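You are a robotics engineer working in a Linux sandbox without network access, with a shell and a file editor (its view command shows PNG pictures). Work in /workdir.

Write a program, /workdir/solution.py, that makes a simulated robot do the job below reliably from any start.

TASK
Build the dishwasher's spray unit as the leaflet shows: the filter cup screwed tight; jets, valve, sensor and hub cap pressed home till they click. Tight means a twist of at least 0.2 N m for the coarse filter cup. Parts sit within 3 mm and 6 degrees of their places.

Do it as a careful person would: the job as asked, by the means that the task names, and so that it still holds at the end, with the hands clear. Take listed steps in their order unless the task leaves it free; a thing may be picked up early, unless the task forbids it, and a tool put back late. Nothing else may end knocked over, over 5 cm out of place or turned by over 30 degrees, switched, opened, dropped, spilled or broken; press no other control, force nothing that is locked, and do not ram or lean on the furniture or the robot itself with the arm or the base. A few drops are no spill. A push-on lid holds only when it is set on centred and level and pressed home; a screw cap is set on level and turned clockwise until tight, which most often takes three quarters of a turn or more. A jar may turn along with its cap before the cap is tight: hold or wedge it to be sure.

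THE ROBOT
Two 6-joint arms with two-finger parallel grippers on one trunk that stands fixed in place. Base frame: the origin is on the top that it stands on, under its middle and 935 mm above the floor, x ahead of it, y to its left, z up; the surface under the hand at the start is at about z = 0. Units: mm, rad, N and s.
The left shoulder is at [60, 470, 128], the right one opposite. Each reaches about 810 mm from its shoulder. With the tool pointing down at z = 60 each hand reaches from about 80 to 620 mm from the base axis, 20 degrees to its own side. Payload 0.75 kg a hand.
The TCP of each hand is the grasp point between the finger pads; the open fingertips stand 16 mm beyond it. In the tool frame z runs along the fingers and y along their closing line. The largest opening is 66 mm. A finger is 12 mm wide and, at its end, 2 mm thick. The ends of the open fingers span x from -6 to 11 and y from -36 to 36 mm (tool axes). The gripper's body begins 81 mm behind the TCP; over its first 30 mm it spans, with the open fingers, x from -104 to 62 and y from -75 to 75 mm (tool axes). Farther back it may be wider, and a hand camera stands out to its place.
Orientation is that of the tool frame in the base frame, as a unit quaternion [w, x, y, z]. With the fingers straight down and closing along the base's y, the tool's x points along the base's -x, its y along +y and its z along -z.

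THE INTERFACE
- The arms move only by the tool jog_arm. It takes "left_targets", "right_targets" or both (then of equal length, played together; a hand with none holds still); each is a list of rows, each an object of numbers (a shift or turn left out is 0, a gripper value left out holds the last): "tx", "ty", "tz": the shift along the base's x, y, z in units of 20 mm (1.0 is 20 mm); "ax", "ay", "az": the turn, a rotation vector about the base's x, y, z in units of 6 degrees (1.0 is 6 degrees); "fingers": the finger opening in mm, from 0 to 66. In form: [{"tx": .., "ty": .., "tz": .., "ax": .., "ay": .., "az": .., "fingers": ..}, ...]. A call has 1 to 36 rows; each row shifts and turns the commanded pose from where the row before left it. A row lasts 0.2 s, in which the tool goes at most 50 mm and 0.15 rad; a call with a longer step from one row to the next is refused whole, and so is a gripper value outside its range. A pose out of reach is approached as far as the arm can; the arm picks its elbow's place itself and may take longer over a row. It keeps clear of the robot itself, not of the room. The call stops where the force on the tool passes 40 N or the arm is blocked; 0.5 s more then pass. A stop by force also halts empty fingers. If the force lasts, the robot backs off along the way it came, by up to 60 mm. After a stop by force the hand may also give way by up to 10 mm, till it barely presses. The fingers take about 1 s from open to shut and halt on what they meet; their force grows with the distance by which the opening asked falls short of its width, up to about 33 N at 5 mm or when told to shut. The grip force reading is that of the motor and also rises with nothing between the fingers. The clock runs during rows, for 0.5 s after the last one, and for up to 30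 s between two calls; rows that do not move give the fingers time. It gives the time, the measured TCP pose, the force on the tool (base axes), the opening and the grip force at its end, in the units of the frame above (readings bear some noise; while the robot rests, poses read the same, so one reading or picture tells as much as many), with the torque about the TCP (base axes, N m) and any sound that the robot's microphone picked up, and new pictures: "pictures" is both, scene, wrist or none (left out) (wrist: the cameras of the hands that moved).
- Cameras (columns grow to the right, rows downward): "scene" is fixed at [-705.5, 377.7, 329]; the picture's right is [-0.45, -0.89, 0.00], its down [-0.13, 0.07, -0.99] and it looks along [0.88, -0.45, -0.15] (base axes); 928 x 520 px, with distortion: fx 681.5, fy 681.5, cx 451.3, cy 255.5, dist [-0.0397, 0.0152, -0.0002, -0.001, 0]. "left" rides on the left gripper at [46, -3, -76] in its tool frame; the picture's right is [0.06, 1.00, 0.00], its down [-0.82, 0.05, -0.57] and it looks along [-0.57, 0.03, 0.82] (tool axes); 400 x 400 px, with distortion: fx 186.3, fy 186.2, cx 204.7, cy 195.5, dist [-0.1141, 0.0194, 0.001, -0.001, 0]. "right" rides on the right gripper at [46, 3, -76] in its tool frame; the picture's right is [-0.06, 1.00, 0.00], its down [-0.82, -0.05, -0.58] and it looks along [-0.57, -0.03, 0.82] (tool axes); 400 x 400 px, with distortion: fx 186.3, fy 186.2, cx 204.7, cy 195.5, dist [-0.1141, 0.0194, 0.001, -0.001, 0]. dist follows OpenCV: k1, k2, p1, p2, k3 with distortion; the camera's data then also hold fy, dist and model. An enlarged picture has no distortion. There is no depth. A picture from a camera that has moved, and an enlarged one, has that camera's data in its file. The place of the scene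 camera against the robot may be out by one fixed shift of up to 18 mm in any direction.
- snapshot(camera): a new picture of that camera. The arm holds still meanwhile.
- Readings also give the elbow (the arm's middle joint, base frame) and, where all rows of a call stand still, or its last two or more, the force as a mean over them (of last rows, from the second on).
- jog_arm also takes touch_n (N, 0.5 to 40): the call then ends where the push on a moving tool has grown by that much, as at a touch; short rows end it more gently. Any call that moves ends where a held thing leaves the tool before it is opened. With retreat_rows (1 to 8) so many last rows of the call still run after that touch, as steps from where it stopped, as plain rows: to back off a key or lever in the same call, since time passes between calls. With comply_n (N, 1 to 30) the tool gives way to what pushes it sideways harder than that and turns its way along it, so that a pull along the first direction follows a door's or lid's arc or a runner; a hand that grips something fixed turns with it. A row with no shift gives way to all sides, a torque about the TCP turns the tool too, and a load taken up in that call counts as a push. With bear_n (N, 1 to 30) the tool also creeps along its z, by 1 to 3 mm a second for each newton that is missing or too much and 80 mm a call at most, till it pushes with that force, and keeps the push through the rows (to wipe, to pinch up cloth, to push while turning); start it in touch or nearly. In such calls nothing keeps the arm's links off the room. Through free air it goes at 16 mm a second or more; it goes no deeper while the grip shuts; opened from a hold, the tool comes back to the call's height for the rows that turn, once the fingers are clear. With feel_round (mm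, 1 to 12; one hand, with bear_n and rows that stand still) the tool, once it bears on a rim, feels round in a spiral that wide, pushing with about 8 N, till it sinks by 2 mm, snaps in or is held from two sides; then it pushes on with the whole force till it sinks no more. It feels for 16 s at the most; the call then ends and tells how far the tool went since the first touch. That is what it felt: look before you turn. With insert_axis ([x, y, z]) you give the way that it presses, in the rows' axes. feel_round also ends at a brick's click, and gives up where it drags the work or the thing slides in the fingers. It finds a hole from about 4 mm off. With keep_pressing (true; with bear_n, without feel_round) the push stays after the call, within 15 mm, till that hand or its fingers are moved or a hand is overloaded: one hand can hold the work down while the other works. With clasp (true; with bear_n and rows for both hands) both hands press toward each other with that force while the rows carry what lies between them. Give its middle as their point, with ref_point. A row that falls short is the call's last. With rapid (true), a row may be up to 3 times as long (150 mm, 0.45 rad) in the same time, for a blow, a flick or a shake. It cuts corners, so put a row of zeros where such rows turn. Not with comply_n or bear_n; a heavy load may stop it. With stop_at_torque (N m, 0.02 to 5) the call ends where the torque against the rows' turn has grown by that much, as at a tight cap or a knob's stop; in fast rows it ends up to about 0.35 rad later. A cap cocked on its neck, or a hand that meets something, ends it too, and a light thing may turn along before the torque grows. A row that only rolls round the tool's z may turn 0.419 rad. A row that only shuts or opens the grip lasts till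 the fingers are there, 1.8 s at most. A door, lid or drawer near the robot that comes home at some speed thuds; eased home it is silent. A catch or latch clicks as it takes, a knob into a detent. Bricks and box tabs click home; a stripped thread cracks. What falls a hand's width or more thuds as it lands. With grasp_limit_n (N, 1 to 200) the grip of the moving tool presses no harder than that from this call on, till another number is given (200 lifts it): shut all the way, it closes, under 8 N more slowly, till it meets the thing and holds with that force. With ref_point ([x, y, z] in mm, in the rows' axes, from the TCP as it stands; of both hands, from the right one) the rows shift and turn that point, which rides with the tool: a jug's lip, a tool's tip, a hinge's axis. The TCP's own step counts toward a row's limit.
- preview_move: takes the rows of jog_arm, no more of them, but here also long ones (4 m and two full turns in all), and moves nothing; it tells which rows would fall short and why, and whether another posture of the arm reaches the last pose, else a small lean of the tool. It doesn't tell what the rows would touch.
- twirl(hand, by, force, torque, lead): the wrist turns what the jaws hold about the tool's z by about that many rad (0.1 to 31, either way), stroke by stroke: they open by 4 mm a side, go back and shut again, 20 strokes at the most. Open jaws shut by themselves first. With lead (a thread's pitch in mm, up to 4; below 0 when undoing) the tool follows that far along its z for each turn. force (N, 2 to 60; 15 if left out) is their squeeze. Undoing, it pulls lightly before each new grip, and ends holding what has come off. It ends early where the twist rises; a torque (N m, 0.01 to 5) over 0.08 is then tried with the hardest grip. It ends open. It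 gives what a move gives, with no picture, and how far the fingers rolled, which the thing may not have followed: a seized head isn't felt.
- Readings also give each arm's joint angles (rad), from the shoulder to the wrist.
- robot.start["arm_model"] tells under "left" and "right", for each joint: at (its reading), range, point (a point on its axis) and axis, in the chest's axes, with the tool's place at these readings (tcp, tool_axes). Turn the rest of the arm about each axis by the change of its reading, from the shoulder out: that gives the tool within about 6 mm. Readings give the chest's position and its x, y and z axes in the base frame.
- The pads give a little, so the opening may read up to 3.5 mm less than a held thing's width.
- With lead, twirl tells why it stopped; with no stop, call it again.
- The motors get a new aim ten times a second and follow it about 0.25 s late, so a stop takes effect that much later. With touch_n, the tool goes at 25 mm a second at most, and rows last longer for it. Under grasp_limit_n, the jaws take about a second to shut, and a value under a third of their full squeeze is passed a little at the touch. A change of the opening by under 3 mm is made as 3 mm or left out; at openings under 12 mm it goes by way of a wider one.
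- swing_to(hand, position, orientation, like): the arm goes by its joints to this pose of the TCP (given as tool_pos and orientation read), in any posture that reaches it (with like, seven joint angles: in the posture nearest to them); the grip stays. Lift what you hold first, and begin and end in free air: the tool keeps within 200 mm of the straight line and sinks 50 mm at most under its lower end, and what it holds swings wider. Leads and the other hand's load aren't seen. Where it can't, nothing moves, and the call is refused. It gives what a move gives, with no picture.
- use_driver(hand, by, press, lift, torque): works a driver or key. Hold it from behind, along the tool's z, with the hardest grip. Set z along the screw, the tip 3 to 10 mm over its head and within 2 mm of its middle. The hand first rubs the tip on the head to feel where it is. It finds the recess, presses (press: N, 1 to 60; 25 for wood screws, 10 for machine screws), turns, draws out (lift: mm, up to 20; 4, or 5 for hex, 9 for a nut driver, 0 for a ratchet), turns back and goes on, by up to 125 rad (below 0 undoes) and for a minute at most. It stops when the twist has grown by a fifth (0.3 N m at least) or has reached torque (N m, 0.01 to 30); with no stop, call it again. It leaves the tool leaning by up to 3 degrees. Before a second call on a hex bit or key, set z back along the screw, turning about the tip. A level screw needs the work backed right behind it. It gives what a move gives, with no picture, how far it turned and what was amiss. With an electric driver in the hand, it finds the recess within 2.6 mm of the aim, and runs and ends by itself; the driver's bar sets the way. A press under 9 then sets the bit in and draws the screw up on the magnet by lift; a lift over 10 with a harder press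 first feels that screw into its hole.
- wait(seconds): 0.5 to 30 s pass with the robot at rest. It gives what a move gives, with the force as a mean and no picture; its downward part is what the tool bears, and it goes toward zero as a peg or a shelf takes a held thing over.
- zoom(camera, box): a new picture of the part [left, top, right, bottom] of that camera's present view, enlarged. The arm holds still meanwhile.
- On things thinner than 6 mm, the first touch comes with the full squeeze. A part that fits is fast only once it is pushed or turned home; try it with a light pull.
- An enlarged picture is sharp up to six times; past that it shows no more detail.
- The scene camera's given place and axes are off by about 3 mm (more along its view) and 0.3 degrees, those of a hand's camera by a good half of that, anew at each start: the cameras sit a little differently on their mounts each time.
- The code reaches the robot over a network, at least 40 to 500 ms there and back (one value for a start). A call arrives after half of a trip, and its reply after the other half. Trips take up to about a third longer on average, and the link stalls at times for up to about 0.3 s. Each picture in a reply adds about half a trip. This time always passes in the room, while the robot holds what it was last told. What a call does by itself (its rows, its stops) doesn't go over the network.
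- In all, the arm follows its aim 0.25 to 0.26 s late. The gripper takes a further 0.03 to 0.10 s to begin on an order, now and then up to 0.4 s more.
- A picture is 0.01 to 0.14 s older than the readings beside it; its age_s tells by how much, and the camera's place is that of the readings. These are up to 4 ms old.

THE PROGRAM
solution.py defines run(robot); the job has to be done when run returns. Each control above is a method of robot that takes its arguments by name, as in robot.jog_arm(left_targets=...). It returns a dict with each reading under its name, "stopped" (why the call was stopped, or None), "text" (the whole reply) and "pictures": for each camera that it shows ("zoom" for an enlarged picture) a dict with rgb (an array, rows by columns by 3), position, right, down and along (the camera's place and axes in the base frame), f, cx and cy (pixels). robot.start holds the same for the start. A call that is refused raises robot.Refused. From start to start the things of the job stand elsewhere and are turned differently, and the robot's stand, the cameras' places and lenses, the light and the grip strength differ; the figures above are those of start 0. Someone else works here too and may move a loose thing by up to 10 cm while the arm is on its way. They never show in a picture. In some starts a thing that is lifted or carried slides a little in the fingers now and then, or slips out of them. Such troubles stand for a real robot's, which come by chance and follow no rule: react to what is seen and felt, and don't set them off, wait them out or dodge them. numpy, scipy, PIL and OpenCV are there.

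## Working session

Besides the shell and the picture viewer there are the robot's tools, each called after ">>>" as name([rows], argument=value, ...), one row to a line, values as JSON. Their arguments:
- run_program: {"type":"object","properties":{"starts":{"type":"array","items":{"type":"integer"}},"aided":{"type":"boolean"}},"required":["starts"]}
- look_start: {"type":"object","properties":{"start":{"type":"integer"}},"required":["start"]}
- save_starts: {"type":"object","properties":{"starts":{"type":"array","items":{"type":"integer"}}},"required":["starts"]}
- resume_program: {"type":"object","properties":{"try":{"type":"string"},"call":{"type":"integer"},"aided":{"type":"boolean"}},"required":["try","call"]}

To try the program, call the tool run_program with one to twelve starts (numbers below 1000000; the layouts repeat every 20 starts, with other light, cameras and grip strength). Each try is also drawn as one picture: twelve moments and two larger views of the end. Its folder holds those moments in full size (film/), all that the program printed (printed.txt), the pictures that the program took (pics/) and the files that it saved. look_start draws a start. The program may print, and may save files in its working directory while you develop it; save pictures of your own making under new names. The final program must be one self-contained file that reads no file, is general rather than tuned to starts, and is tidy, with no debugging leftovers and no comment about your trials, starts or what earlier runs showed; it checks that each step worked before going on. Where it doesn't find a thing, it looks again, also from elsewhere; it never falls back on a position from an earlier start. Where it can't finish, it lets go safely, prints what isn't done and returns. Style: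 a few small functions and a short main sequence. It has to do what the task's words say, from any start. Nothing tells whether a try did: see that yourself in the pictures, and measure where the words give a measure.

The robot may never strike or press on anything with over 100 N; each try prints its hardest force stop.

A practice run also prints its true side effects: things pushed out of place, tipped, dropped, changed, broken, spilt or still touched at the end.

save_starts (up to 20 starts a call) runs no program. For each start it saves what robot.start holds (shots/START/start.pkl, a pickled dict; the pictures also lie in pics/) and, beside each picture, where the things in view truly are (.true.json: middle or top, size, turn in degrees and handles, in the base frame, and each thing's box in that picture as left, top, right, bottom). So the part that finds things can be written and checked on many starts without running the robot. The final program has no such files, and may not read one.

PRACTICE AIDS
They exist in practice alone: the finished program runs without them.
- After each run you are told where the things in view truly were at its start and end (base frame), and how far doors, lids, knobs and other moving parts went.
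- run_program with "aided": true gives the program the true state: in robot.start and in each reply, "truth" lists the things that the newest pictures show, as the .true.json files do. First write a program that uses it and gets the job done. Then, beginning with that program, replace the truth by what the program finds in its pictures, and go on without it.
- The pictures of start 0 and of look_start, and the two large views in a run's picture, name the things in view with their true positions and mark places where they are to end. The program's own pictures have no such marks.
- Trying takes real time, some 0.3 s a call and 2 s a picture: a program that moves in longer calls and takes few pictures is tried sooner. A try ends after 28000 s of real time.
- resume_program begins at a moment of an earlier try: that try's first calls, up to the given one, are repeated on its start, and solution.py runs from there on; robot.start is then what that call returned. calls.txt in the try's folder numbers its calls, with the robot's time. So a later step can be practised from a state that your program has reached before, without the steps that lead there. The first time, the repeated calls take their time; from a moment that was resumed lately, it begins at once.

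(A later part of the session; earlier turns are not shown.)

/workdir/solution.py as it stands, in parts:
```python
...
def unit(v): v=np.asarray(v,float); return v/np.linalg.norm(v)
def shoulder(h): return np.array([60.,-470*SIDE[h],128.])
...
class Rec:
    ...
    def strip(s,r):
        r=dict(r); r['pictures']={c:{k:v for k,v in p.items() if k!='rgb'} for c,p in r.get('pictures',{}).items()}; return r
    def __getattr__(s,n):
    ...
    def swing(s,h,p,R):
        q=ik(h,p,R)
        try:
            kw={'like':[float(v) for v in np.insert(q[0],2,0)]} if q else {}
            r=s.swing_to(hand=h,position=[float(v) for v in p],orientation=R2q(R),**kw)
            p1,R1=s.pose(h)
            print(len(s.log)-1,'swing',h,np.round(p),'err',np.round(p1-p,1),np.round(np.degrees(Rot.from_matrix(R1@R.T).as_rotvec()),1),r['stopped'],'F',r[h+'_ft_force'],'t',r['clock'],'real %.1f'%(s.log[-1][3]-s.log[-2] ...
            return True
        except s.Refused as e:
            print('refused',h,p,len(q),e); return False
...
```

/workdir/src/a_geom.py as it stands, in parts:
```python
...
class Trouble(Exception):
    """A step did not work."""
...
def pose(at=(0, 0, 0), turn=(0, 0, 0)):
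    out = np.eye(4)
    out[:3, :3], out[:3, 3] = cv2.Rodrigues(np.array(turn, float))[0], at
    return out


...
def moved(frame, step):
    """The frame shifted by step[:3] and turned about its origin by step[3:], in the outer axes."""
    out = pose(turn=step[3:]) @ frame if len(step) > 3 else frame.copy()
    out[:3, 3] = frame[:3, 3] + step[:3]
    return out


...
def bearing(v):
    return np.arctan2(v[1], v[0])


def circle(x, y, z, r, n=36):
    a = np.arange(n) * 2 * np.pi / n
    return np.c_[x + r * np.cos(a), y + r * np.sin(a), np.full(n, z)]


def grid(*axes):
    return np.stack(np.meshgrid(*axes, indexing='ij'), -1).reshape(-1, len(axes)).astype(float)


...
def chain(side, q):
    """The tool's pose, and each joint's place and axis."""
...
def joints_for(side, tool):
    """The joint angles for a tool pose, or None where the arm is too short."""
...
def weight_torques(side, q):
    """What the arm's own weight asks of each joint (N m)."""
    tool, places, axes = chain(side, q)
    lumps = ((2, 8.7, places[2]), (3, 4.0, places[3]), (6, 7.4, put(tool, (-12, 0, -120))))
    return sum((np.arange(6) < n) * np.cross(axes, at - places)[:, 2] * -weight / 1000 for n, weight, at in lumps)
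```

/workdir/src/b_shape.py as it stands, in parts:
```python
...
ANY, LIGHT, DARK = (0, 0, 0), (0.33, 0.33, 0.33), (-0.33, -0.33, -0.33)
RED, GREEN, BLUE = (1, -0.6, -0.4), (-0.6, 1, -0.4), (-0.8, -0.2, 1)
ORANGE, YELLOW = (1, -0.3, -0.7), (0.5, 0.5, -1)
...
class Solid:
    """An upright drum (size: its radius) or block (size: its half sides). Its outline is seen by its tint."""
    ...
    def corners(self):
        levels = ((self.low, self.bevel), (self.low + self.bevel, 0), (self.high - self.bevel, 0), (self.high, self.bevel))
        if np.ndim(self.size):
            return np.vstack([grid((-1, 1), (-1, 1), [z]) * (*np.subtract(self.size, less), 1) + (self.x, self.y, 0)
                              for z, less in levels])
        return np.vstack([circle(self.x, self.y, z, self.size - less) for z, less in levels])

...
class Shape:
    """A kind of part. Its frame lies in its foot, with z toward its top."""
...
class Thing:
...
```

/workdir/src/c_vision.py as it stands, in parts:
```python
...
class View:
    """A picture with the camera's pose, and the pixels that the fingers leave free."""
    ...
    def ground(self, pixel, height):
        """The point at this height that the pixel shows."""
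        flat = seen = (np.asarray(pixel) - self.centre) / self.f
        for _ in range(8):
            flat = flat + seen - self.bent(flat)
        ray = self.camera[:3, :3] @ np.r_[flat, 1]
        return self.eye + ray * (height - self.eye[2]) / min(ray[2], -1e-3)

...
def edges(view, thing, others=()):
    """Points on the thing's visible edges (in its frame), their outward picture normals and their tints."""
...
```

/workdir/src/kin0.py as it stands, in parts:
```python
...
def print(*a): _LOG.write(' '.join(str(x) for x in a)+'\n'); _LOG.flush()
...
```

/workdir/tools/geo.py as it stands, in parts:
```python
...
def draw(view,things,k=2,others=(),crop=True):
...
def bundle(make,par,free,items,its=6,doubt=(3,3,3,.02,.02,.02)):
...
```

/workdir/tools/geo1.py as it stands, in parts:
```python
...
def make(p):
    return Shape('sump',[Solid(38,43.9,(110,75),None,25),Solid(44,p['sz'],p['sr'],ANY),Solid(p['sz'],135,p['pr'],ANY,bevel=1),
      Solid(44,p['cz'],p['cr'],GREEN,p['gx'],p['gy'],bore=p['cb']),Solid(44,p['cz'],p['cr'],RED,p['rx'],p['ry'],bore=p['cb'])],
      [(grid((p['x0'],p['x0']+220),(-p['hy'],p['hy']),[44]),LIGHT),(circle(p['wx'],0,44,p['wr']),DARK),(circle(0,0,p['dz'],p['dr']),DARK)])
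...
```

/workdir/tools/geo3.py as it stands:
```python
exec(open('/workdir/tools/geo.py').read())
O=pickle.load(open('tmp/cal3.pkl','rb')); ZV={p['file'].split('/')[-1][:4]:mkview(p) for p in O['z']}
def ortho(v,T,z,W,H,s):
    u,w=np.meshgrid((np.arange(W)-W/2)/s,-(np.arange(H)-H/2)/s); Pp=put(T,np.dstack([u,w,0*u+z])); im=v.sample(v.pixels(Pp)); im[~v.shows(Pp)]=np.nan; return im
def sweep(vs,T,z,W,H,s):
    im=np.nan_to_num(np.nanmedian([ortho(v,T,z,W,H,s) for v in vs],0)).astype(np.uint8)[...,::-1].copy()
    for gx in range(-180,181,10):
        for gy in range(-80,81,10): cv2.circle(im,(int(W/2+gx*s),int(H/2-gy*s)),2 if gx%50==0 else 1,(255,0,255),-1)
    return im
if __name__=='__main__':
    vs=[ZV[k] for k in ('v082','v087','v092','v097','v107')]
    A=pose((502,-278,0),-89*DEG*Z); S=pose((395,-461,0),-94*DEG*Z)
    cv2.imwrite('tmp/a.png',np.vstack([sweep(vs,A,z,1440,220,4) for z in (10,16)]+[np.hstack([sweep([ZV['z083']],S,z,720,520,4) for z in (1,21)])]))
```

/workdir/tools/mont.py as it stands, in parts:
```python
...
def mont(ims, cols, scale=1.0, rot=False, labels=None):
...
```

View /workdir/tmp/a.png

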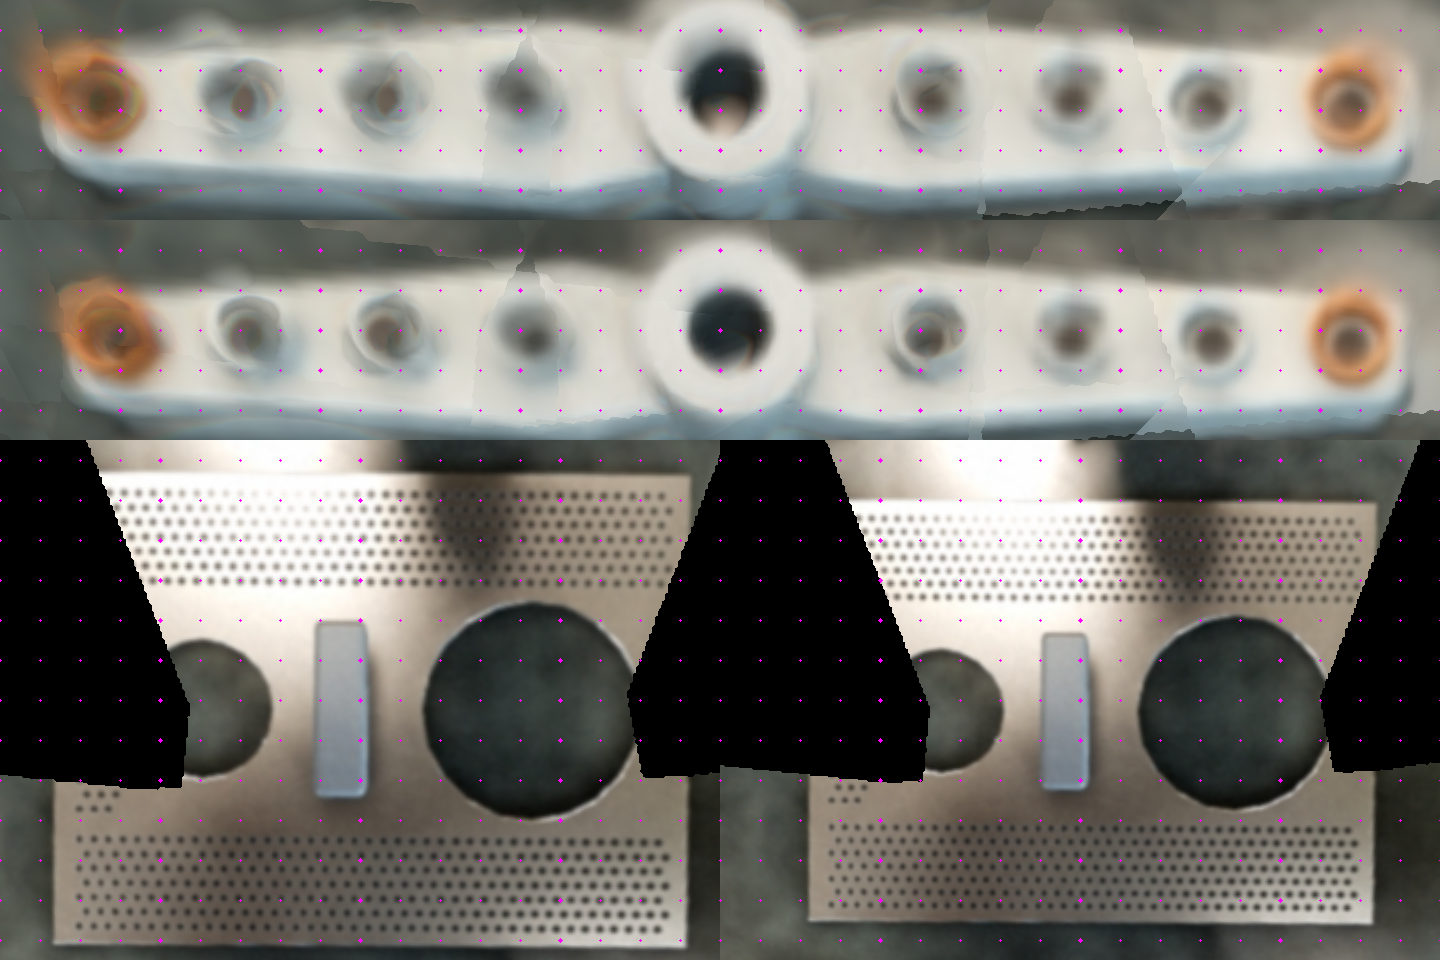

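```bash
cd /workdir; cat > tools/geo4.py <<'E'
__name__='x'
exec(open('/workdir/tools/geo3.py').read())
ims=[]
def go(name,make,par,free,keys,T,doubt=(4,4,1,.005,.005,.05),show=1):
    items=[[ZV[k],T] for k in keys]
    for it in items: it[1]=fit(it[0],Thing(make(par),T),np.array(doubt)*[2,2,1,1,1,1],9).pose
    print(name,end=' '); par,out=bundle(make,par,free.split(),items,its=8,doubt=doubt)
    for i in range(show): ims.append(draw(items[i][0],[Thing(make(par),out[i].pose)],3))
ring=lambda p:Shape('r',[Solid(0,p['h'],p['r'],p.get('t',ANY),bore=p['b'])],[(circle(0,0,p['h'],p['b']),DARK)])
go('tube',ring,dict(h=47,r=25.5,b=20.5),'r b',['z065','v064','v069','v073','v104'],pose((248,-315,0)))
go('bearing',ring,dict(h=10,r=17.3,b=10.7),'r b',['z078','v077','z070','v069','v073'],pose((234,-484,0)))
go('seal',ring,dict(h=8,r=15.3,b=10.7,t=ORANGE),'r b',['v053','z102','v003','v013','v008'],pose((365,116,0)))
go('thrust',ring,dict(h=8,r=14.5,b=10.7,t=YELLOW),'r b',['z105','v097','v087','v058'],pose((425,-157,0)))
c=np.mean([ZV['z088'].ground((399-183,399-190),14)],0); c[2]=0; print(c)
go('cap',lambda p:Shape('c',[Solid(0,p['h'],p['r'],ANY,bevel=p['v'])],[(circle(0,0,p['h'],p['t']),ANY)]),dict(h=22,r=15,v=2,t=12.5),'h r v t',['z088','v087','v092','v082','v058','v097','v107','v104'],pose(c))
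go('arm',lambda p:Shape('a',[Solid(0,p['t'],(170,13)),Solid(0,18,22,bore=10.7)]+[Solid(p['t'],p['ch'],p['cr'],ORANGE if abs(x)>150 else ANY,x,bore=p['cb']) for x in np.outer((-1,1),[p[k] for k in 'abcd']).ravel()],
   [(circle(0,0,18,p['hb']),DARK),(circle(0,0,18,p['hr']),LIGHT)]+[(circle(x,0,p['t'],p['dr']),DARK) for x in np.outer((-1,1),[p[k] for k in 'abcd']).ravel()]+[(circle(x,0,p['ih'],p['ir']),DARK) for x in np.outer((-1,1),[p[k] for k in 'abcd']).ravel()]),
   dict(t=12,ch=17,cr=10.3,cb=7.8,a=50,b=85,c=120,d=155,hb=10.7,hr=22,dr=5.5,ih=16.5,ir=8),'t ch cr a b c d hb hr dr ih ir',['z098','z093','v092','v097','v087','v107'],pose((502,-278,0),-89*DEG*Z),show=2)
go('strainer',lambda p:Shape('s',[Solid(1,21,(p['tx'],p['ty']),ANY,p['tc'],bevel=1)],[(grid((p['x0'],p['x0']+158),(-59,59),[1]),ANY),(circle(0,0,1,p['a']),ANY),(circle(82,0,1,p['b']),ANY)]),
   dict(tx=6,ty=20,tc=35,x0=-37,a=17.3,b=27),'tx ty tc x0 a b',['z083','v082','v077','v087','v069','v107'],pose((395,-461,0),-94*DEG*Z)@pose((-42,0,0)))
def lying(c,yaw,tilt,h): return pose(c,yaw*DEG*Z)@pose(turn=tilt*DEG*Y)@pose((0,0,-h/2))
peg=lambda p:Shape('j',[Solid(0,p['h'],p['r'],p['t'],bevel=p['v'])])
go('jet',peg,dict(h=19,r=7,v=1,t=BLUE),'h r v',['z014','z004','z009'],lying((331,164,7),187,90,19))
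go('sensor',peg,dict(h=28,r=10,v=1,t=GREEN),'h r v',['z039','z044'],lying((265,218,10),278,90,28))
go('valve',peg,dict(h=24,r=10,v=1,t=RED),'h r v',['z049','v048'],pose((221,86,0)))
cup=lambda p:Shape('cup',[Solid(0,p['a'],p['r'],BLUE,bevel=p['v']),Solid(p['a'],p['b'],29,BLUE,bevel=.7),Solid(p['b'],70,(p['tx'],p['ty']),BLUE,bevel=1.5)])
go('cup',cup,dict(a=46,b=50,r=19.5,v=1.5,tx=22,ty=6),'a b r v tx ty',['z070','z074','v069','v073','v077','v064','v082'],lying((248,-417,26),165,78,70),doubt=(4,4,1,.05,.02,.1),show=3)
cv2.imwrite('tmp/a.png',mont(ims,5))
E
python3 tools/geo4.py
```

```text
tube {'r': 25.8, 'b': 20.55} last step 0.00 scores [0.   0.92 0.93 0.97]
bearing {'r': 17.71, 'b': 10.22} last step 0.00 scores [0.85 0.91 0.92 0.96]
seal {'r': 15.75, 'b': 10.58} last step 0.00 scores [0.66 0.76 0.8  0.83]
thrust {'r': 15.03, 'b': 10.29} last step 0.00 scores [0.72 0.77 0.82 0.99]
[ 377.96 -282.14    0.  ]
cap {'h': 20.29, 'r': 15.64, 'v': 3.36, 't': 12.89} last step 0.00 scores [0.67 0.69 0.73 0.9 ]
arm {'t': 13.47, 'ch': 18.71, 'cr': 10.17, 'a': 49.84, 'b': 84.72, 'c': 119.68, 'd': 154.72, 'hb': 10.18, 'hr': 21.86, 'dr': 4.97, 'ih': 17.22, 'ir': 7.26} last step 0.06 scores [0.76 0.76 0.79 0.84]
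strainer {'tx': 5.79, 'ty': 19.52, 'tc': 35.12, 'x0': -36.89, 'a': 17.08, 'b': 26.82} last step 0.00 scores [0.86 0.89 0.92 0.97]
jet {'h': 19.01, 'r': 7.01, 'v': 0.99} last step 0.00 scores [0.94 0.95 0.95 0.96]
sensor {'h': 28.07, 'r': 10.0, 'v': 0.93} last step 0.01 scores [0.92 0.93 0.93 0.93]
valve {'h': 23.97, 'r': 10.03, 'v': 0.9} last step 0.01 scores [0.97 0.97 0.97 0.97]
cup {'a': 47.01, 'b': 50.94, 'r': 19.55, 'v': 2.18, 'tx': 21.04, 'ty': 5.87} last step 0.11 scores [0.67 0.69 0.72 0.9 ]
```

View /workdir/tmp/a.png

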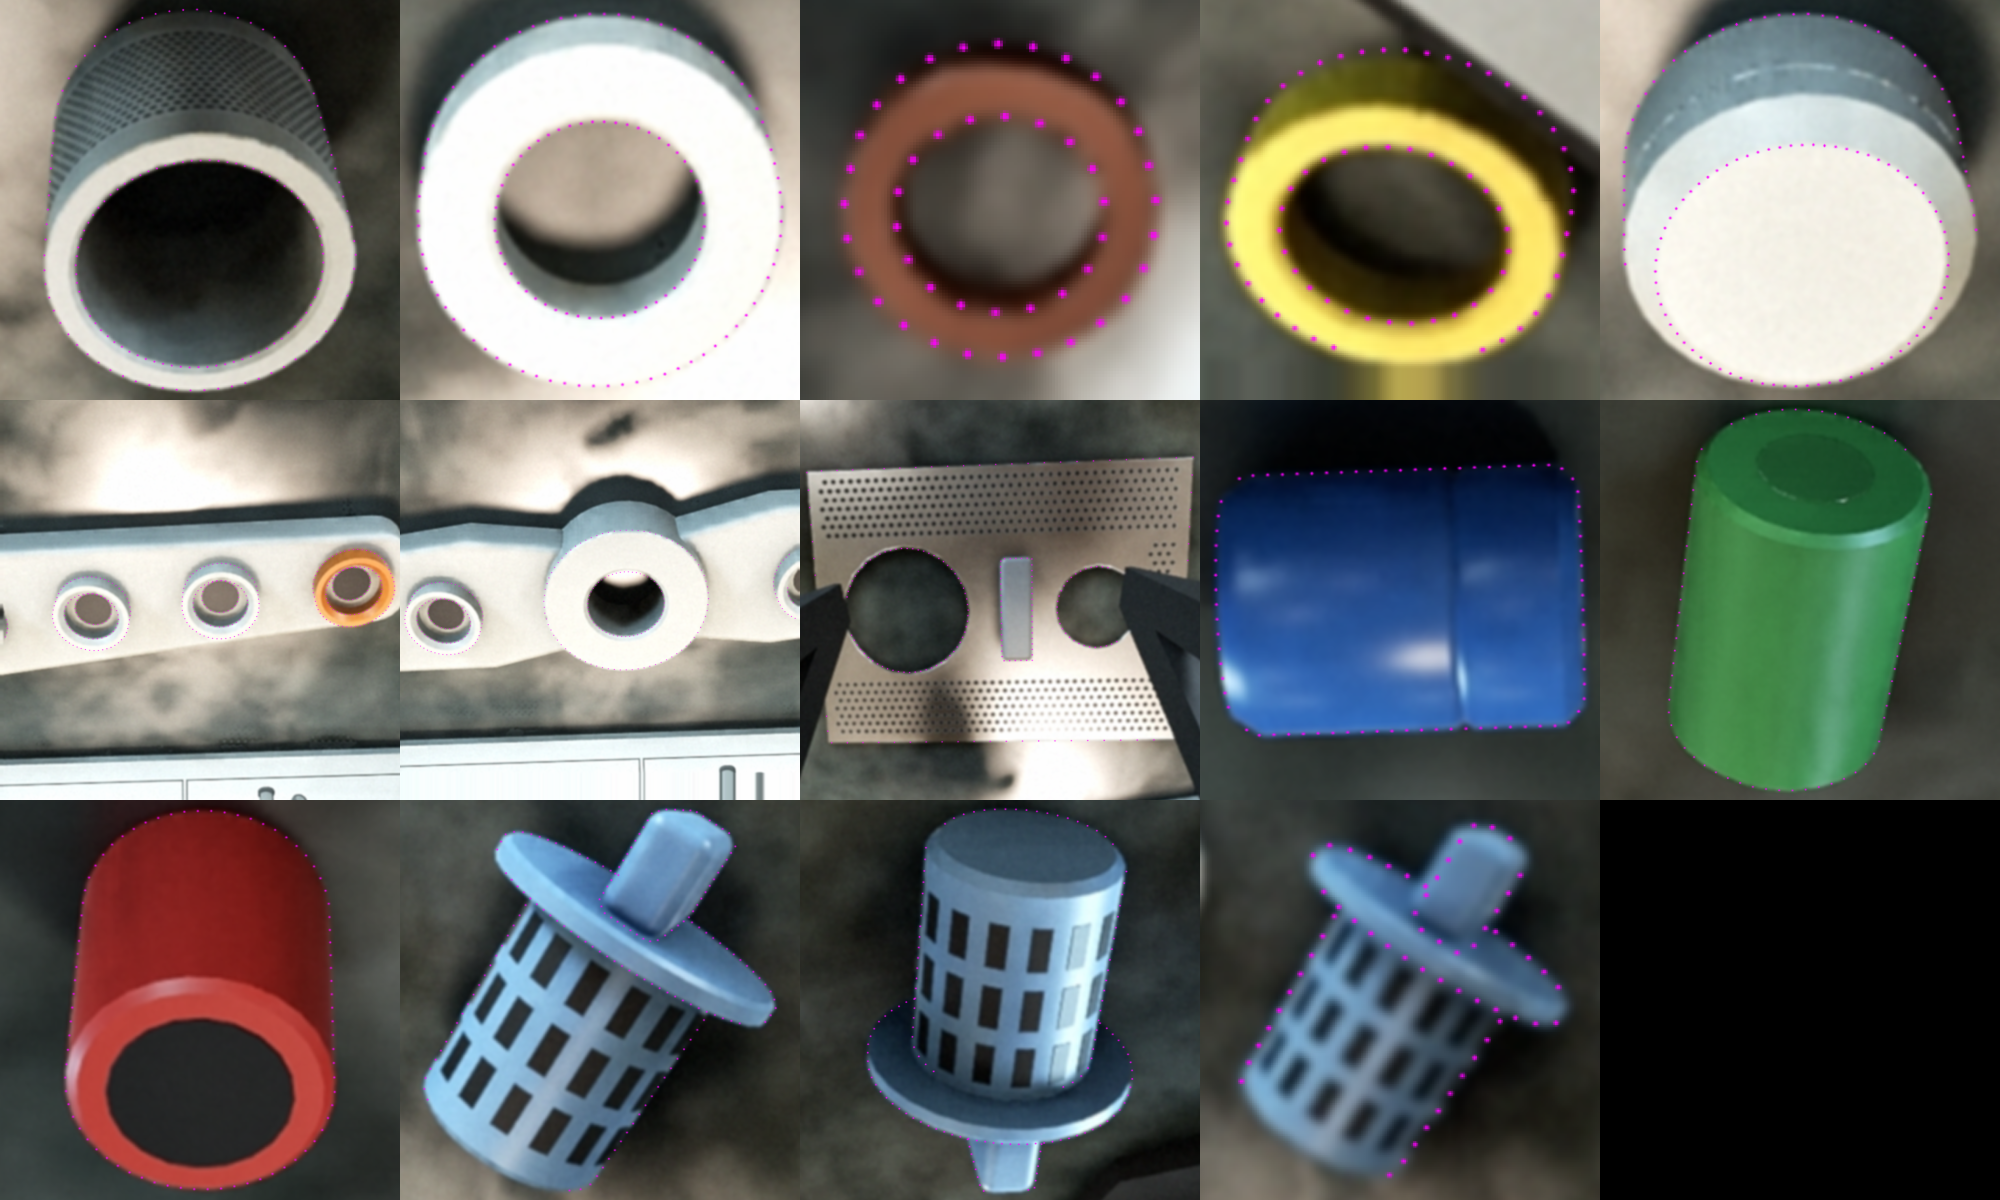

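```bash
cd /workdir; cat >> src/b_shape.py <<'E'


def ring(name, height, radius, bore, tint):
    rims = [(circle(0, 0, height, bore), DARK), (circle(0, 0, height, radius - 0.1), tint)]
    return Shape(name, [Solid(0, height, radius, tint, bore=bore)], rims)


def peg(name, height, radius, tint):
    return Shape(name, [Solid(0, height, radius, tint, bevel=1)])


DECK, WELL = 44, 82
SOCKETS = (-50, 50, -85, 85, -120, 120, -155, 155)
SUMP = Shape('sump', [Solid(0, DECK - 0.1, (111, 76), None, 25), Solid(DECK, 82, 16, ANY, bevel=1.5),
                      Solid(81, 135, 10, ANY, bevel=1), Solid(DECK, 52, 13.4, GREEN, -64, 46, bore=10.3),
                      Solid(DECK, 52, 13.4, RED, -64, -36, bore=10.3)],
             [(grid((-85, 135), (-75, 75), [DECK]), LIGHT), (circle(WELL, 0, DECK, 26.6), DARK),
              (circle(0, 0, 135, 6.8), DARK)])
SENSOR, VALVE = peg('sensor', 28, 10, GREEN), peg('valve', 24, 10, RED)
WASH_JET, DRIVE_JET = peg('wash jet', 19, 7, BLUE), peg('drive jet', 19, 7, ORANGE)
TUBE, SEAL = ring('filter tube', 47, 26, 20.5, ANY), ring('hub seal', 8, 15.8, 10.4, ORANGE)
BEARING, THRUST = ring('bearing ring', 10, 17.8, 10.3, ANY), ring('thrust ring', 8, 15, 10.3, YELLOW)
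CAP = Shape('hub cap', [Solid(0, 20, 15.7, ANY, bevel=2.8)], [(circle(0, 0, 20, 12.9), ANY), (circle(0, 0, 17.2, 15.7), ANY)])
CUP = Shape('filter cup', [Solid(0, 47, 19.5, BLUE, bevel=1.5), Solid(47, 51, 29, BLUE, bevel=0.7),
                           Solid(51, 70, (21.5, 6), BLUE, bevel=1.5)])
STRAINER = Shape('strainer', [Solid(0, 0.9, (79, 59), None, 42), Solid(1, 21, (5.9, 19.7), ANY, 35, bevel=1)],
                 [(grid((-37, 121), (-59, 59), [1]), ANY), (circle(0, 0, 1, 17.1), ANY), (circle(WELL, 0, 1, 26.9), ANY)])
ARM = Shape('spray arm', [Solid(0, 18, 22, bore=10.3), Solid(0, 12.9, (170, 16))]
            + [Solid(13, 18.3, 10.2, ORANGE if abs(x) > 150 else ANY, x, bore=7.3) for x in SOCKETS],
            [(circle(0, 0, 18, 10.3), DARK), (circle(0, 0, 18, 21.9), LIGHT)]
            + [(circle(x, 0, 13.2, 5), DARK) for x in SOCKETS])
E
cat > src/d_hand.py <<'E'


# ---------------------------------------------------------------- one hand

# How far the readings may be out: joint zeros, sag per N m, the camera's mount, the arm's stand.
ERROR_SPREAD = np.r_[[2 * DEG] * 6, np.multiply((0, 0.1, 0.2, 1, 1, 0), DEG), 2, 2, 2, [0.3 * DEG] * 3,
                     2, 2, 2, 0.3 * DEG, 0.3 * DEG, 0]
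STIFFNESS = np.array([30, 185, 160, 7.3, 26, 7.3])                 # N m per rad
STICTION = np.array([0.0048, 0.0125, 0.0098, 0.0028, 0.0028, 0.0075])  # rad that a joint stays short of its aim
DROOP = np.array([0, 0.003, 0.003, 0.02, 0.009, 0])                # rad per N m of the arm's weight
FINGER = ((16, (-3, 7), (0, 2.5)), (-32, (-21, 19), (5, 24)), (-48, (-27, 27), (7, 28)), (-74, (-19, 19), (8, 28)))


def reading_pose(at, *axes):
    return pose(at, Rotation.from_matrix(np.transpose(axes)).as_rotvec())


def camera_reading(picture):
    return reading_pose(*(picture[key] for key in ('position', 'right', 'down', 'along')))


def finger_blinds(opening):
    """Corners (tool frame) of what the hand hides from its camera, with a small margin."""
    finger = np.vstack([grid(np.add(xs, (-1, 1.5)), np.add(ys, (opening / 2 - 1.2, opening / 2 + 1.5)), [z + 1])
                        for z, xs, ys in FINGER])
    return [finger, finger * (1, -1, 1), grid((-19, 0), np.linspace(-75, 75, 9), (-72, -90))]


class Hand:
    """Moves one arm in true poses, making up for the errors of its readings and for its soft, sticky joints."""

    def __init__(self, robot, readings, name):
        self.robot, self.readings, self.name, self.side = robot, readings, name, SIDES[name]
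        model = robot.start['arm_model'][name]
        tool = reading_pose(readings[name + '_tool_pos'], *model['tool_axes'])
        self.mount = inv(tool) @ camera_reading(robot.start['pictures'][name])
        self.errors = np.zeros(len(ERROR_SPREAD))
        self.lead = np.array([-STICTION, STICTION])
        self.aim, self.aim_is_known, self.heard = self.joints, False, ''

    def call(self, control, **arguments):
        reply = getattr(self.robot, control)(**arguments)
        self.readings.update(reply)
        self.heard += reply['text']
        return reply

    @property
    def joints(self):
        """The joint readings, sharpened by the finer reading of the tool's place."""
        q = np.delete(self.readings[self.name + '_joint angles'], 2)
        tool, places, axes = chain(self.side, q)
        levers = np.cross(axes, tool[:3, 3] - places).T
        return q + np.linalg.lstsq(levers, self.readings[self.name + '_tool_pos'] - tool[:3, 3], rcond=0.05)[0]

    @property
    def opening(self):
        return self.readings[self.name + '_opening']

    @property
    def tool(self):
        return self.true_pose(self.joints, self.errors)

    def true_pose(self, q, errors, torques=None):
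        torques = weight_torques(self.side, q) if torques is None else torques
        return pose(errors[18:21], errors[21:]) @ chain(self.side, q + errors[:6] + errors[6:12] * torques)[0]

    def lens(self, errors):
        return pose(errors[12:15], errors[15:18]) @ self.mount

    def joints_at(self, tool):
        """The joint readings at which the tool truly has this pose, or None if it is out of reach."""
        q = joints_for(self.side, inv(pose(self.errors[18:21], self.errors[21:])) @ tool)
        if q is not None:
            q = q - self.errors[:6] - self.errors[6:12] * weight_torques(self.side, q)
            return q if np.all((q > LOWEST) & (q < HIGHEST)) else None

    def aim_for(self, q, way):
        """What the motors must aim at for the joints to come to rest at q, coming that way."""
        share = np.clip(0.5 + way / 0.0012, 0, 1)
        return q - DROOP * weight_torques(self.side, q) + (1 - share) * self.lead[0] + share * self.lead[1]

    def swing(self, q):
        self.aim = self.aim_for(q, q - self.joints)
        target = chain(self.side, self.aim)[0]
        reply = self.call('swing_to', hand=self.name, position=target[:3, 3].tolist(), like=np.insert(self.aim, 2, 0).tolist(),
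                          orientation=np.roll(Rotation.from_matrix(target[:3, :3]).as_quat(), 1).tolist())
        self.aim_is_known = True
        return self.went_well(reply)

    def went_well(self, reply, in_doubt=False):
        if reply['stopped'] or in_doubt:
            self.aim, self.aim_is_known = self.aim_for(self.joints, 0), False
        return not reply['stopped']

    def jog(self, aims, fingers=None, **options):
        """One row for each of the motors' aims."""
        frames = [chain(self.side, q)[0] for q in (self.aim, *aims)]
        steps = [gap(a, b) / np.repeat((20, 6 * DEG), 3) for a, b in zip(frames, frames[1:])]
        rows = [dict(zip(('tx', 'ty', 'tz', 'ax', 'ay', 'az'), step.round(7).tolist())) for step in steps]
        if fingers is not None:
            rows[0]['fingers'] = float(fingers)
        self.aim = aims[-1]
        return self.went_well(self.call('jog_arm', **{self.name + '_targets': rows}, **options), 'bear_n' in options)

    def glide(self, target, stride=20, push=0.0, fingers=None):
        """Goes straight to the pose, stride mm a row, and there presses downward with push newtons."""
        start, now = self.tool, self.joints
        step = gap(start, target)
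        count = int(np.clip(max(norm(step[:3]) / stride, norm(step[3:]) / 0.09, push / 5) + 1, 1, 36))
        aims = []
        for share in np.arange(1, count + 1) / count:
            q = self.joints_at(moved(start, share * step))
            if q is None:
                raise Trouble('out of reach')
            tool, places, axes = chain(self.side, q)
            load = np.cross(axes, put(tool, 20 * Z) - places)[:, 2] / 1000 * -push * share
            aims.append(self.aim_for(q, q - now) + load / STIFFNESS)
        return self.jog(aims, fingers)

    def settle(self, target, within=0.5, tries=4, **options):
        """Glides through free air till the pose is met, learning how far the joints stay behind."""
        for _ in range(tries):
            before = self.joints
            if not self.glide(target, **options):
                return False
            q = self.joints
            lead = self.aim - q + DROOP * weight_torques(self.side, q)
            for row, went in enumerate((q - before < -0.002, q - before > 0.002)):
                self.lead[row] += 0.25 * self.aim_is_known * went * np.clip(lead - self.lead[row], -0.004, 0.004)
            if norm(gap(self.tool, target)[:3]) < within:
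                break
        return True

    def grip(self, opening, **options):
        self.jog([self.aim], opening, **options)
        return self.opening

    def look(self, points=None):
        """A picture, enlarged on these points if there are any."""
        if points is None:
            picture = self.call('snapshot', camera=self.name)['pictures'][self.name]
        else:
            pixels = View(self.robot.start['pictures'][self.name], self.tool @ self.lens(self.errors)).pixels(points)
            half = np.clip(np.ptp(pixels, axis=0).max() / 2 + 12, 34, 199)
            middle = np.clip((pixels.min(0) + pixels.max(0)) / 2, half, 400 - half)
            box = np.r_[middle - half, middle + half].round().astype(int).tolist()
            picture = self.call('zoom', camera=self.name, box=box)['pictures']['zoom']
        q = joints_for(self.side, camera_reading(picture) @ inv(self.mount))
        return self.view(picture, q, self.opening)

    def view(self, picture, q, opening):
        tool = self.true_pose(q, self.errors)
        view = View(picture, tool @ self.lens(self.errors), [put(tool, blind) for blind in finger_blinds(opening)])
        view.hand, view.tool, view.source = self, tool, (picture, q, opening)
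        return view


def calibrate(hands, sightings, sump):
    """Finds the errors of the arms' readings and the sump's place from sightings (view, fit) of the sump."""
    notes = []
    for view, found in sightings:
        spread = inv(found.certainty + 1e-6 * np.eye(6)) + np.diag([0.3] * 3 + [0.001] * 3) ** 2
        q = view.source[1]
        notes.append((view.hand, q, weight_torques(view.hand.side, q), inv(view.camera) @ found.pose,
                      np.linalg.cholesky(inv(spread)).T))

    def unpack(x):
        return moved(sump, np.r_[x[:2], 0, 0, 0, x[2] * DEG]), dict(zip(hands, x[3:].reshape(len(hands), -1) * ERROR_SPREAD))

    def misses(x):
        place, errors = unpack(x)
        return np.concatenate([weigh @ gap(place, hand.true_pose(q, errors[hand], torques) @ hand.lens(errors[hand]) @ seen)
                               for hand, q, torques, seen, weigh in notes] + [x[3:]])

    place, errors = unpack(least_squares(misses, np.zeros(3 + len(hands) * len(ERROR_SPREAD)), x_scale=10,
                                         loss='soft_l1', f_scale=2, max_nfev=15).x)
    for hand in hands:
        hand.errors = errors[hand]
    return place
E
cat > src/z_dev.py <<'E'


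# ================================================================ DEV ONLY
import os as _os, pickle as _pickle, time as _time, traceback as _tb
np.set_printoptions(precision=1, suppress=True, linewidth=200)
class _Dev:
    file = None; n = 0; clock = 0; calls = []
def log(*a):
    if _Dev.file is None: _Dev.file = open('log.txt', 'w')
    _Dev.file.write('%4d %6.1f ' % (_Dev.n, _Dev.clock) + ' '.join('%.2f' % x if isinstance(x, float) else str(x) for x in a) + '\n'); _Dev.file.flush()
def g6(a, b): return gap(a, b) * np.repeat((1, 1 / DEG), 3)
class _Spy:
    def __init__(s, robot): s.robot, s.start, s.Refused, s.last = robot, robot.start, robot.Refused, dict(robot.start)
    def __getattr__(s, name):
        def f(**kw):
            try: r = getattr(s.robot, name)(**kw)
            except s.Refused as e:
                log('REFUSED', name, e); raise
            _Dev.n += 1; s.last.update(r); _Dev.clock = s.last['clock']
            odd = [l for l in r['text'].split('\n') if not l.startswith(('left', 'right', 'clock', 'chest', 'taken')) and 'times; it has' not in l]
            if odd or r['stopped']: log('   *', name, r['stopped'] or '', ' | '.join(odd)[:400])
            _Dev.calls.append((name, kw, {k: v for k, v in r.items() if k not in ('pictures', 'text')}))
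            return r
        return f
_look = Hand.look
def _look2(self, *a, **k):
    v = _look(self, *a, **k); v.n = _Dev.n; p, q, op = v.source
    _Dev.calls[-1][2]['view'] = dict(pic={k: x for k, x in p.items() if k != 'rgb'}, camera=v.camera, tool=v.tool, q=q, op=op, hand=self.name, fits=[])
    cv2.imwrite('v%04d.png' % v.n, p['rgb'][..., ::-1]); return v
Hand.look = _look2
_fit = fit
def fit(view, thing, doubt, search=0.0, others=()):
    F = _fit(view, thing, doubt, search, others)
    if hasattr(view, 'n'): _Dev.calls[view.n - 1][2]['view']['fits'].append((thing.shape.name, thing.pose, doubt, search, F.pose, F.score, F.count, [(o.shape.name, o.pose) for o in others]))
    return F
_run = run
def run(robot):
    t = _time.time()
    try: _run(_Spy(robot))
    except Exception:
        log(_tb.format_exc()); raise
    finally:
        log('END real %.0f cpu %.0f' % (_time.time() - t, _time.process_time())); _pickle.dump(_Dev.calls, open('calls.pkl', 'wb'))
E
cat > src/x1.py <<'E'


PINCH=np.array([2.,0,16])
def attitude(heading, tilt=0.0):
    return pose(turn=heading * Z) @ pose(turn=(np.pi - tilt) * Y)
def tool_at(point, heading, tilt=0.0, depth=0.0):
    return pose(point) @ attitude(heading, tilt) @ pose(depth * Z - PINCH)
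def up(T,d): return moved(T,np.array([0,0,d]))
def travel(h,T,z=215):
    if h.tool[2,3]<z-15:
        for zz in (z,z-30,z-60):
            U=up(h.tool,zz-h.tool[2,3])
            if h.joints_at(U) is not None: h.glide(U,35); break
    for zz in (z,z-30,z-60,z-90,z-120):
        q=h.joints_at(up(T,max(0,zz-T[2,3])))
        if q is not None: break
    h.swing(q)
    if T[2,3]<zz: h.settle(T,3,1,stride=35)
def park(h): travel(h,tool_at((290,-400*h.side,230),0))
def survey(hands,S):
    sight=[]
    for h,o in (hands,hands[::-1]):
        park(o); C=put(S,(25,0,60)); az=bearing(C-shoulder(h.side))
        for dy,tilt in ((0,0),(60,-25),(120,-45),(150,-25),(10,-25),(-60,-5),(-100,-30),(-150,-45)):
            for back in range(0,260,20):
                T=attitude(az+dy*DEG,tilt*DEG); T=pose(C-back*unit((C-shoulder(h.side))*(1,1,0)))@T@pose(-np.array([46,0,-76])-245*unit(np.array([-.3,0,.95])))
                q=h.joints_at(T)
                if q is not None and q[2]>.6: break
            else: continue
            h.swing(q); v=h.look(); F=fit(v,Thing(SUMP,S),(10,10,10,.05,.05,.05),25); F=fit(v,Thing(SUMP,F.pose),(20,20,20,.1,.1,.1))
            log(h.name,dy,tilt,back,T[:3,3],F.score,F.count,g6(S,F.pose))
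            if F.score>.7: sight.append((v,F))
    S=calibrate(hands,sight,S)
    for h in hands: log(h.errors[:6]/DEG,h.errors[12:15])
    return S
def span(t): return put(t.pose,np.vstack([s.corners() for s in t.shape.solids]))
def find(h,t,doubt=(4,4,2,.005,.005,.05),search=8,others=(),pts=None):
    v=h.look(span(t) if pts is None else pts); F=fit(v,t,doubt,search,others); log('find',t.shape.name,F.score,F.count,g6(t.pose,F.pose)); t.pose=F.pose
def inhand(h,t,G,others=()):
    t.pose=h.tool@inv(G); v=h.look(span(t)); t.pose=v.tool@inv(G); F=fit(v,t,(1.5,1.5,1.5,.05,.05,.05),2,others); G2=inv(F.pose)@v.tool
    log('inhand',t.shape.name,F.score,F.count,g6(inv(G),inv(G2)),'op',h.opening); return G2
def pick(h,t,G,width,back=35):
    T=t.pose@G; travel(h,T@pose(-back*Z)); h.grip(min(66,width+16)); find(h,t)
    T=t.pose@G; h.settle(T@pose(-12*Z),1,2); h.settle(T,.7,3,stride=6); log('at grasp',g6(T,h.tool))
    log('grip',h.grip(0),h.readings[h.name+'_gripper_force'],g6(T,h.tool))
    G=inv(t.pose)@h.tool; h.glide(up(h.tool,50),12); return inhand(h,t,G)
def state(h,t,G,goal,what): log(what,g6(goal,h.tool@inv(G)),'F',h.readings[h.name+'_ft_force'],'op',h.opening)
def insert(h,t,G,base,rel,mouth,push=(),others=(),hover=25):
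    travel(h,up(base.pose@rel@G,mouth+hover),max(215,(base.pose@rel@G)[2,3]+mouth+hover)); G=inhand(h,t,G); t.pose=h.tool@inv(G); b=Thing(base.shape,base.pose)
    v=h.look(); F=fit(v,b,(3,3,3,.005,.005,.05),4,[t,*others]); log('base',F.score,F.count,g6(b.pose,F.pose)); b.pose=F.pose
    goal=b.pose@rel; find(h,b,(1,1,1,.002,.002,.002),0,[t,*others],put(goal,circle(0,0,mouth,30)))
    goal=b.pose@rel; h.settle(up(goal@G,mouth+3),.4,5); state(h,t,G,goal,'above')
    h.glide(up(goal@G,max(-1,mouth-8)),3); state(h,t,G,goal,'in')
    if g6(goal,h.tool@inv(G))[2]>mouth-2:
        h.jog([h.aim]*3,bear_n=8,feel_round=3,insert_axis=[0,0,-1]); state(h,t,G,goal,'felt')
    if mouth>8:
        h.glide(up(goal@G,-1),6); state(h,t,G,goal,'down')
    for p in push:
        h.glide(goal@G,6,p); state(h,t,G,goal,'push %d'%p)
    if push: h.glide(goal@G)
    h.look(); state(h,t,G,goal,'end'); t.pose=goal; return G
def leave(h,t,by=10):
    h.grip(min(66,h.opening+by)); h.glide(h.tool@pose(-40*Z)); find(h,Thing(t.shape,t.pose),(2,2,3,.05,.05,.05),3)
def lying(c,yaw,tilt,hh): return pose(c,yaw*DEG*Z)@pose(turn=tilt*DEG*Y)@pose((0,0,-hh/2))
def yawed(p,a): return pose(p,a*DEG*Z)
E
cat > src/x2.py <<'E'
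def run(robot):
    rd=dict(robot.start); L,R=hands=[Hand(robot,rd,n) for n in SIDES]
    S=Thing(SUMP,survey(hands,yawed((299,-115,0),-90)@pose((-25,3.5,0))))
    _pickle.dump((S.pose,[(h.errors,h.mount) for h in hands],robot.start),open('state.pkl','wb'))
    park(R)
    t=Thing(VALVE,yawed((221,86,0),-60)); G=pick(L,t,tool_at((0,0,11),0),20)
    G=insert(L,t,G,S,yawed((-64,-36,44),110),8,(5,10,15,20,25)); leave(L,t)
    t=Thing(SENSOR,lying((265,218,10),278,90,28)); G=pick(L,t,inv(t.pose)@tool_at(put(t.pose,17*Z),98*DEG,45*DEG,6),20)
    a=bearing(-G[:,0])/DEG; G=insert(L,t,G,S,yawed((-64,46,44),90+75-a),8); leave(L,t)
    park(L)
    tube=t=Thing(TUBE,yawed((248,-315,0),90)); G=pick(R,t,tool_at((0,0,30),0),52)
    G=insert(R,t,G,S,yawed((82,0,6),180),38,(5,)); leave(R,t)
    t=Thing(STRAINER,yawed((395,-461,0),-94)@pose((-42,0,0))); G=pick(R,t,tool_at((35,0,8),np.pi),40,60)
    G=insert(R,t,G,S,pose((0,0,44)),38,(5,),[tube],hover=65); leave(R,t)
E
cat > build.sh <<'E'
cd /workdir; cat src/[a-w]_*.py "$@" src/z_dev.py > solution.py; python3 -m py_compile solution.py
E
bash build.sh src/x1.py src/x2.py
cat > tools/show.py <<'E'
"""show.py RUN n n ... : montage of logged views with their fits -> tmp/a.png"""
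import sys,glob,pickle
sys.path.insert(0,'/workdir/tools'); from mont import mont
for f in sorted(glob.glob('/workdir/src/[a-w]_*.py')): exec(compile(open(f).read(),f,'exec'))
np.set_printoptions(precision=2,suppress=True,linewidth=200)
SH={s.name:s for s in list(globals().values()) if isinstance(s,Shape)}
def rundir(r): return sorted(glob.glob('/workdir/runs/%s'%r) or glob.glob('/workdir/runs/*_start%s'%r))[-1]
_C={}
def calls(d):
    if d not in _C: _C[d]=pickle.load(open(d+'/calls.pkl','rb'))
    return _C[d]
def getview(d,n):
    w=calls(d)[n-1][2]['view']; p=dict(w['pic']); p['rgb']=cv2.imread(d+'/v%04d.png'%n)[...,::-1]
    v=View(p,w['camera'],[put(w['tool'],b) for b in finger_blinds(w['op'])]); v.tool=w['tool']; v.w=w; v.raw=p['rgb']; v.source=(p,w['q'],w['op']); return v
def draw(view,things,k=1,others=()):
    im=cv2.resize(np.ascontiguousarray(view.raw[...,::-1]),None,fx=k,fy=k,interpolation=cv2.INTER_CUBIC)
    for t in things:
        P,N,_=edges(view,t,others)
        for u in (view.pixels(put(t.pose,P))+.5)*k-.5: cv2.circle(im,tuple((u*16).round().astype(int).tolist()),8,(255,0,255),-1,cv2.LINE_AA,4)
    return im
if __name__=='__main__':
    ims=[];lab=[];k=1
    for a in sys.argv[1:]:
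        if a.startswith('k='): k=float(a[2:]); continue
        if a.endswith(':'): d=rundir(a[:-1]); continue
        lo,hi=(a.split('-')*2)[:2]
        for n in range(int(lo),min(int(hi),len(calls(d)))+1):
            if 'view' not in calls(d)[n-1][2]: continue
            v=getview(d,n); best={}
            for f in v.w['fits']:
                key=(f[0],tuple((f[4][:3,3]/40).round()))
                if key not in best or f[5]>=best[key][5]-.02: best[key]=f
            ims.append(draw(v,[Thing(SH[f[0]],f[4]) for f in best.values() if f[5]>.3 or len(best)<4],k)); lab.append('%s:%d '%(d.split('start')[-1],n)+' '.join('%.2f'%f[5] for f in list(best.values())[:5]))
    cv2.imwrite('/workdir/tmp/a.png',mont(ims,min(len(ims),int(4.2/k)),labels=lab))
E
```

```text
(no output)
```

>>> run_program(starts=[0], aided=true)

```text
start 0: the program crashed; ended at 87 s after 63 calls; force stops 0; side effects: sp sump is still touched; sp valve is still touched; picture: runs/007_start0/film.png
truly, at the start (base frame, mm): dishwasher sump middle [299.0, -115.0, 67.0], turned -90.0 degrees; fine filter tube middle [248.0, -315.0, 23.0], turned -54.0 degrees; flat strainer middle [395.0, -461.0, 10.0], turned -94.0 degrees; hub seal middle [365.0, 116.0, 4.0], turned 113.0 degrees; bearing ring middle [234.0, -484.0, 5.0], turned -91.0 degrees; bare spray arm middle [502.0, -278.0, 9.0], turned -89.0 degrees; thrust ring middle [425.0, -157.0, 4.0], turned -156.0 degrees; drain check valve middle [221.0, 86.0, 12.0], turned -88.0 degrees; water sensor middle [265.0, 218.0, 10.0], turned 98.0 degrees; coarse filter cup middle [248.0, -417.0, 26.0], turned -49.0 degrees; wash jet middle [304.0, 330.0, 7.0], turned 71.0 degrees; wash jet middle [366.0, 53.0, 7.0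], turned -7.0 degrees; drive jet middle [293.0, 36.0, 7.0], turned -87.0 degrees; wash jet middle [365.0, 199.0, 7.0], turned -37.0 degrees; wash jet middle [262.0, 76.0, 7.0], turned -105.0 degrees; wash jet middle [331.0, 164.0, 7.0], turned 7.0 degrees
truly, at the end (base frame, mm): dishwasher sump middle [300.0, -115.0, 67.0], turned -90.0 degrees; fine filter tube middle [248.0, -315.0, 23.0], turned -54.0 degrees; flat strainer middle [395.0, -461.0, 10.0], turned -94.0 degrees; hub seal middle [365.0, 116.0, 4.0], turned 113.0 degrees; bearing ring middle [234.0, -484.0, 5.0], turned -91.0 degrees; bare spray arm middle [502.0, -278.0, 9.0], turned -89.0 degrees; thrust ring middle [425.0, -157.0, 4.0], turned -156.0 degrees; drain check valve middle [269.0, -26.0, 58.0], turned -16.0 degrees; water sensor middle [265.0, 218.0, 10.0], turned 98.0 degrees; coarse filter cup middle [248.0, -417.0, 26.0], turned -49.0 degrees; wash jet middle [304.0, 330.0, 7.0], turned 71.0 degrees; wash jet middle [366.0, 53.0, 7.0], turned -7.0 degrees; drive jet middle [293.0, 36.0, 7.0], turned -87.0 degrees; wash jet middle [365.0, 199.0, 7.0], turned -37.0 degrees; wash jet middle [262.0, 76.0, 7.0], turned -105.0 degrees; wash jet middle [331.0, 164.0, 7.0], turned 7.0 degrees
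Traceback (most recent call last):
  File "solution.py", line 639, in run
    try: _run(_Spy(robot))
         ~~~~^^^^^^^^^^^^^
  File "solution.py", line 593, in run
    G=insert(L,t,G,S,yawed((-64,-36,44),110),8,(5,10,15,20,25)); leave(L,t)
  File "solution.py", line 581, in insert
    if push: h.glide(goal@G)
             ~~~~~~~^^^^^^^^
  File "solution.py", line 460, in glide
    return self.jog(aims, fingers)
           ~~~~~~~~^^^^^^^^^^^^^^^
  File "solution.py", line 445, in jog
    return self.went_well(self.call('jog_arm', **{self.name + '_targets': rows}, **options), 'bear_n' in options)
                          ~~~~~~~~~^^^^^^^^^^^^^^^^^^^^^^^^^^^^^^^^^^^^^^^^^^^^^^^^^^^^^^^^
  File "solution.py", line 384, in call
    reply = getattr(self.robot, control)(**arguments)
  File "solution.py", line 616, in f
    try: r = getattr(s.robot, name)(**kw)
             ~~~~~~~~~~~~~~~~~~~~~~^^^^^^
Refused: row 1 steps farther than a row can; nothing moved
```

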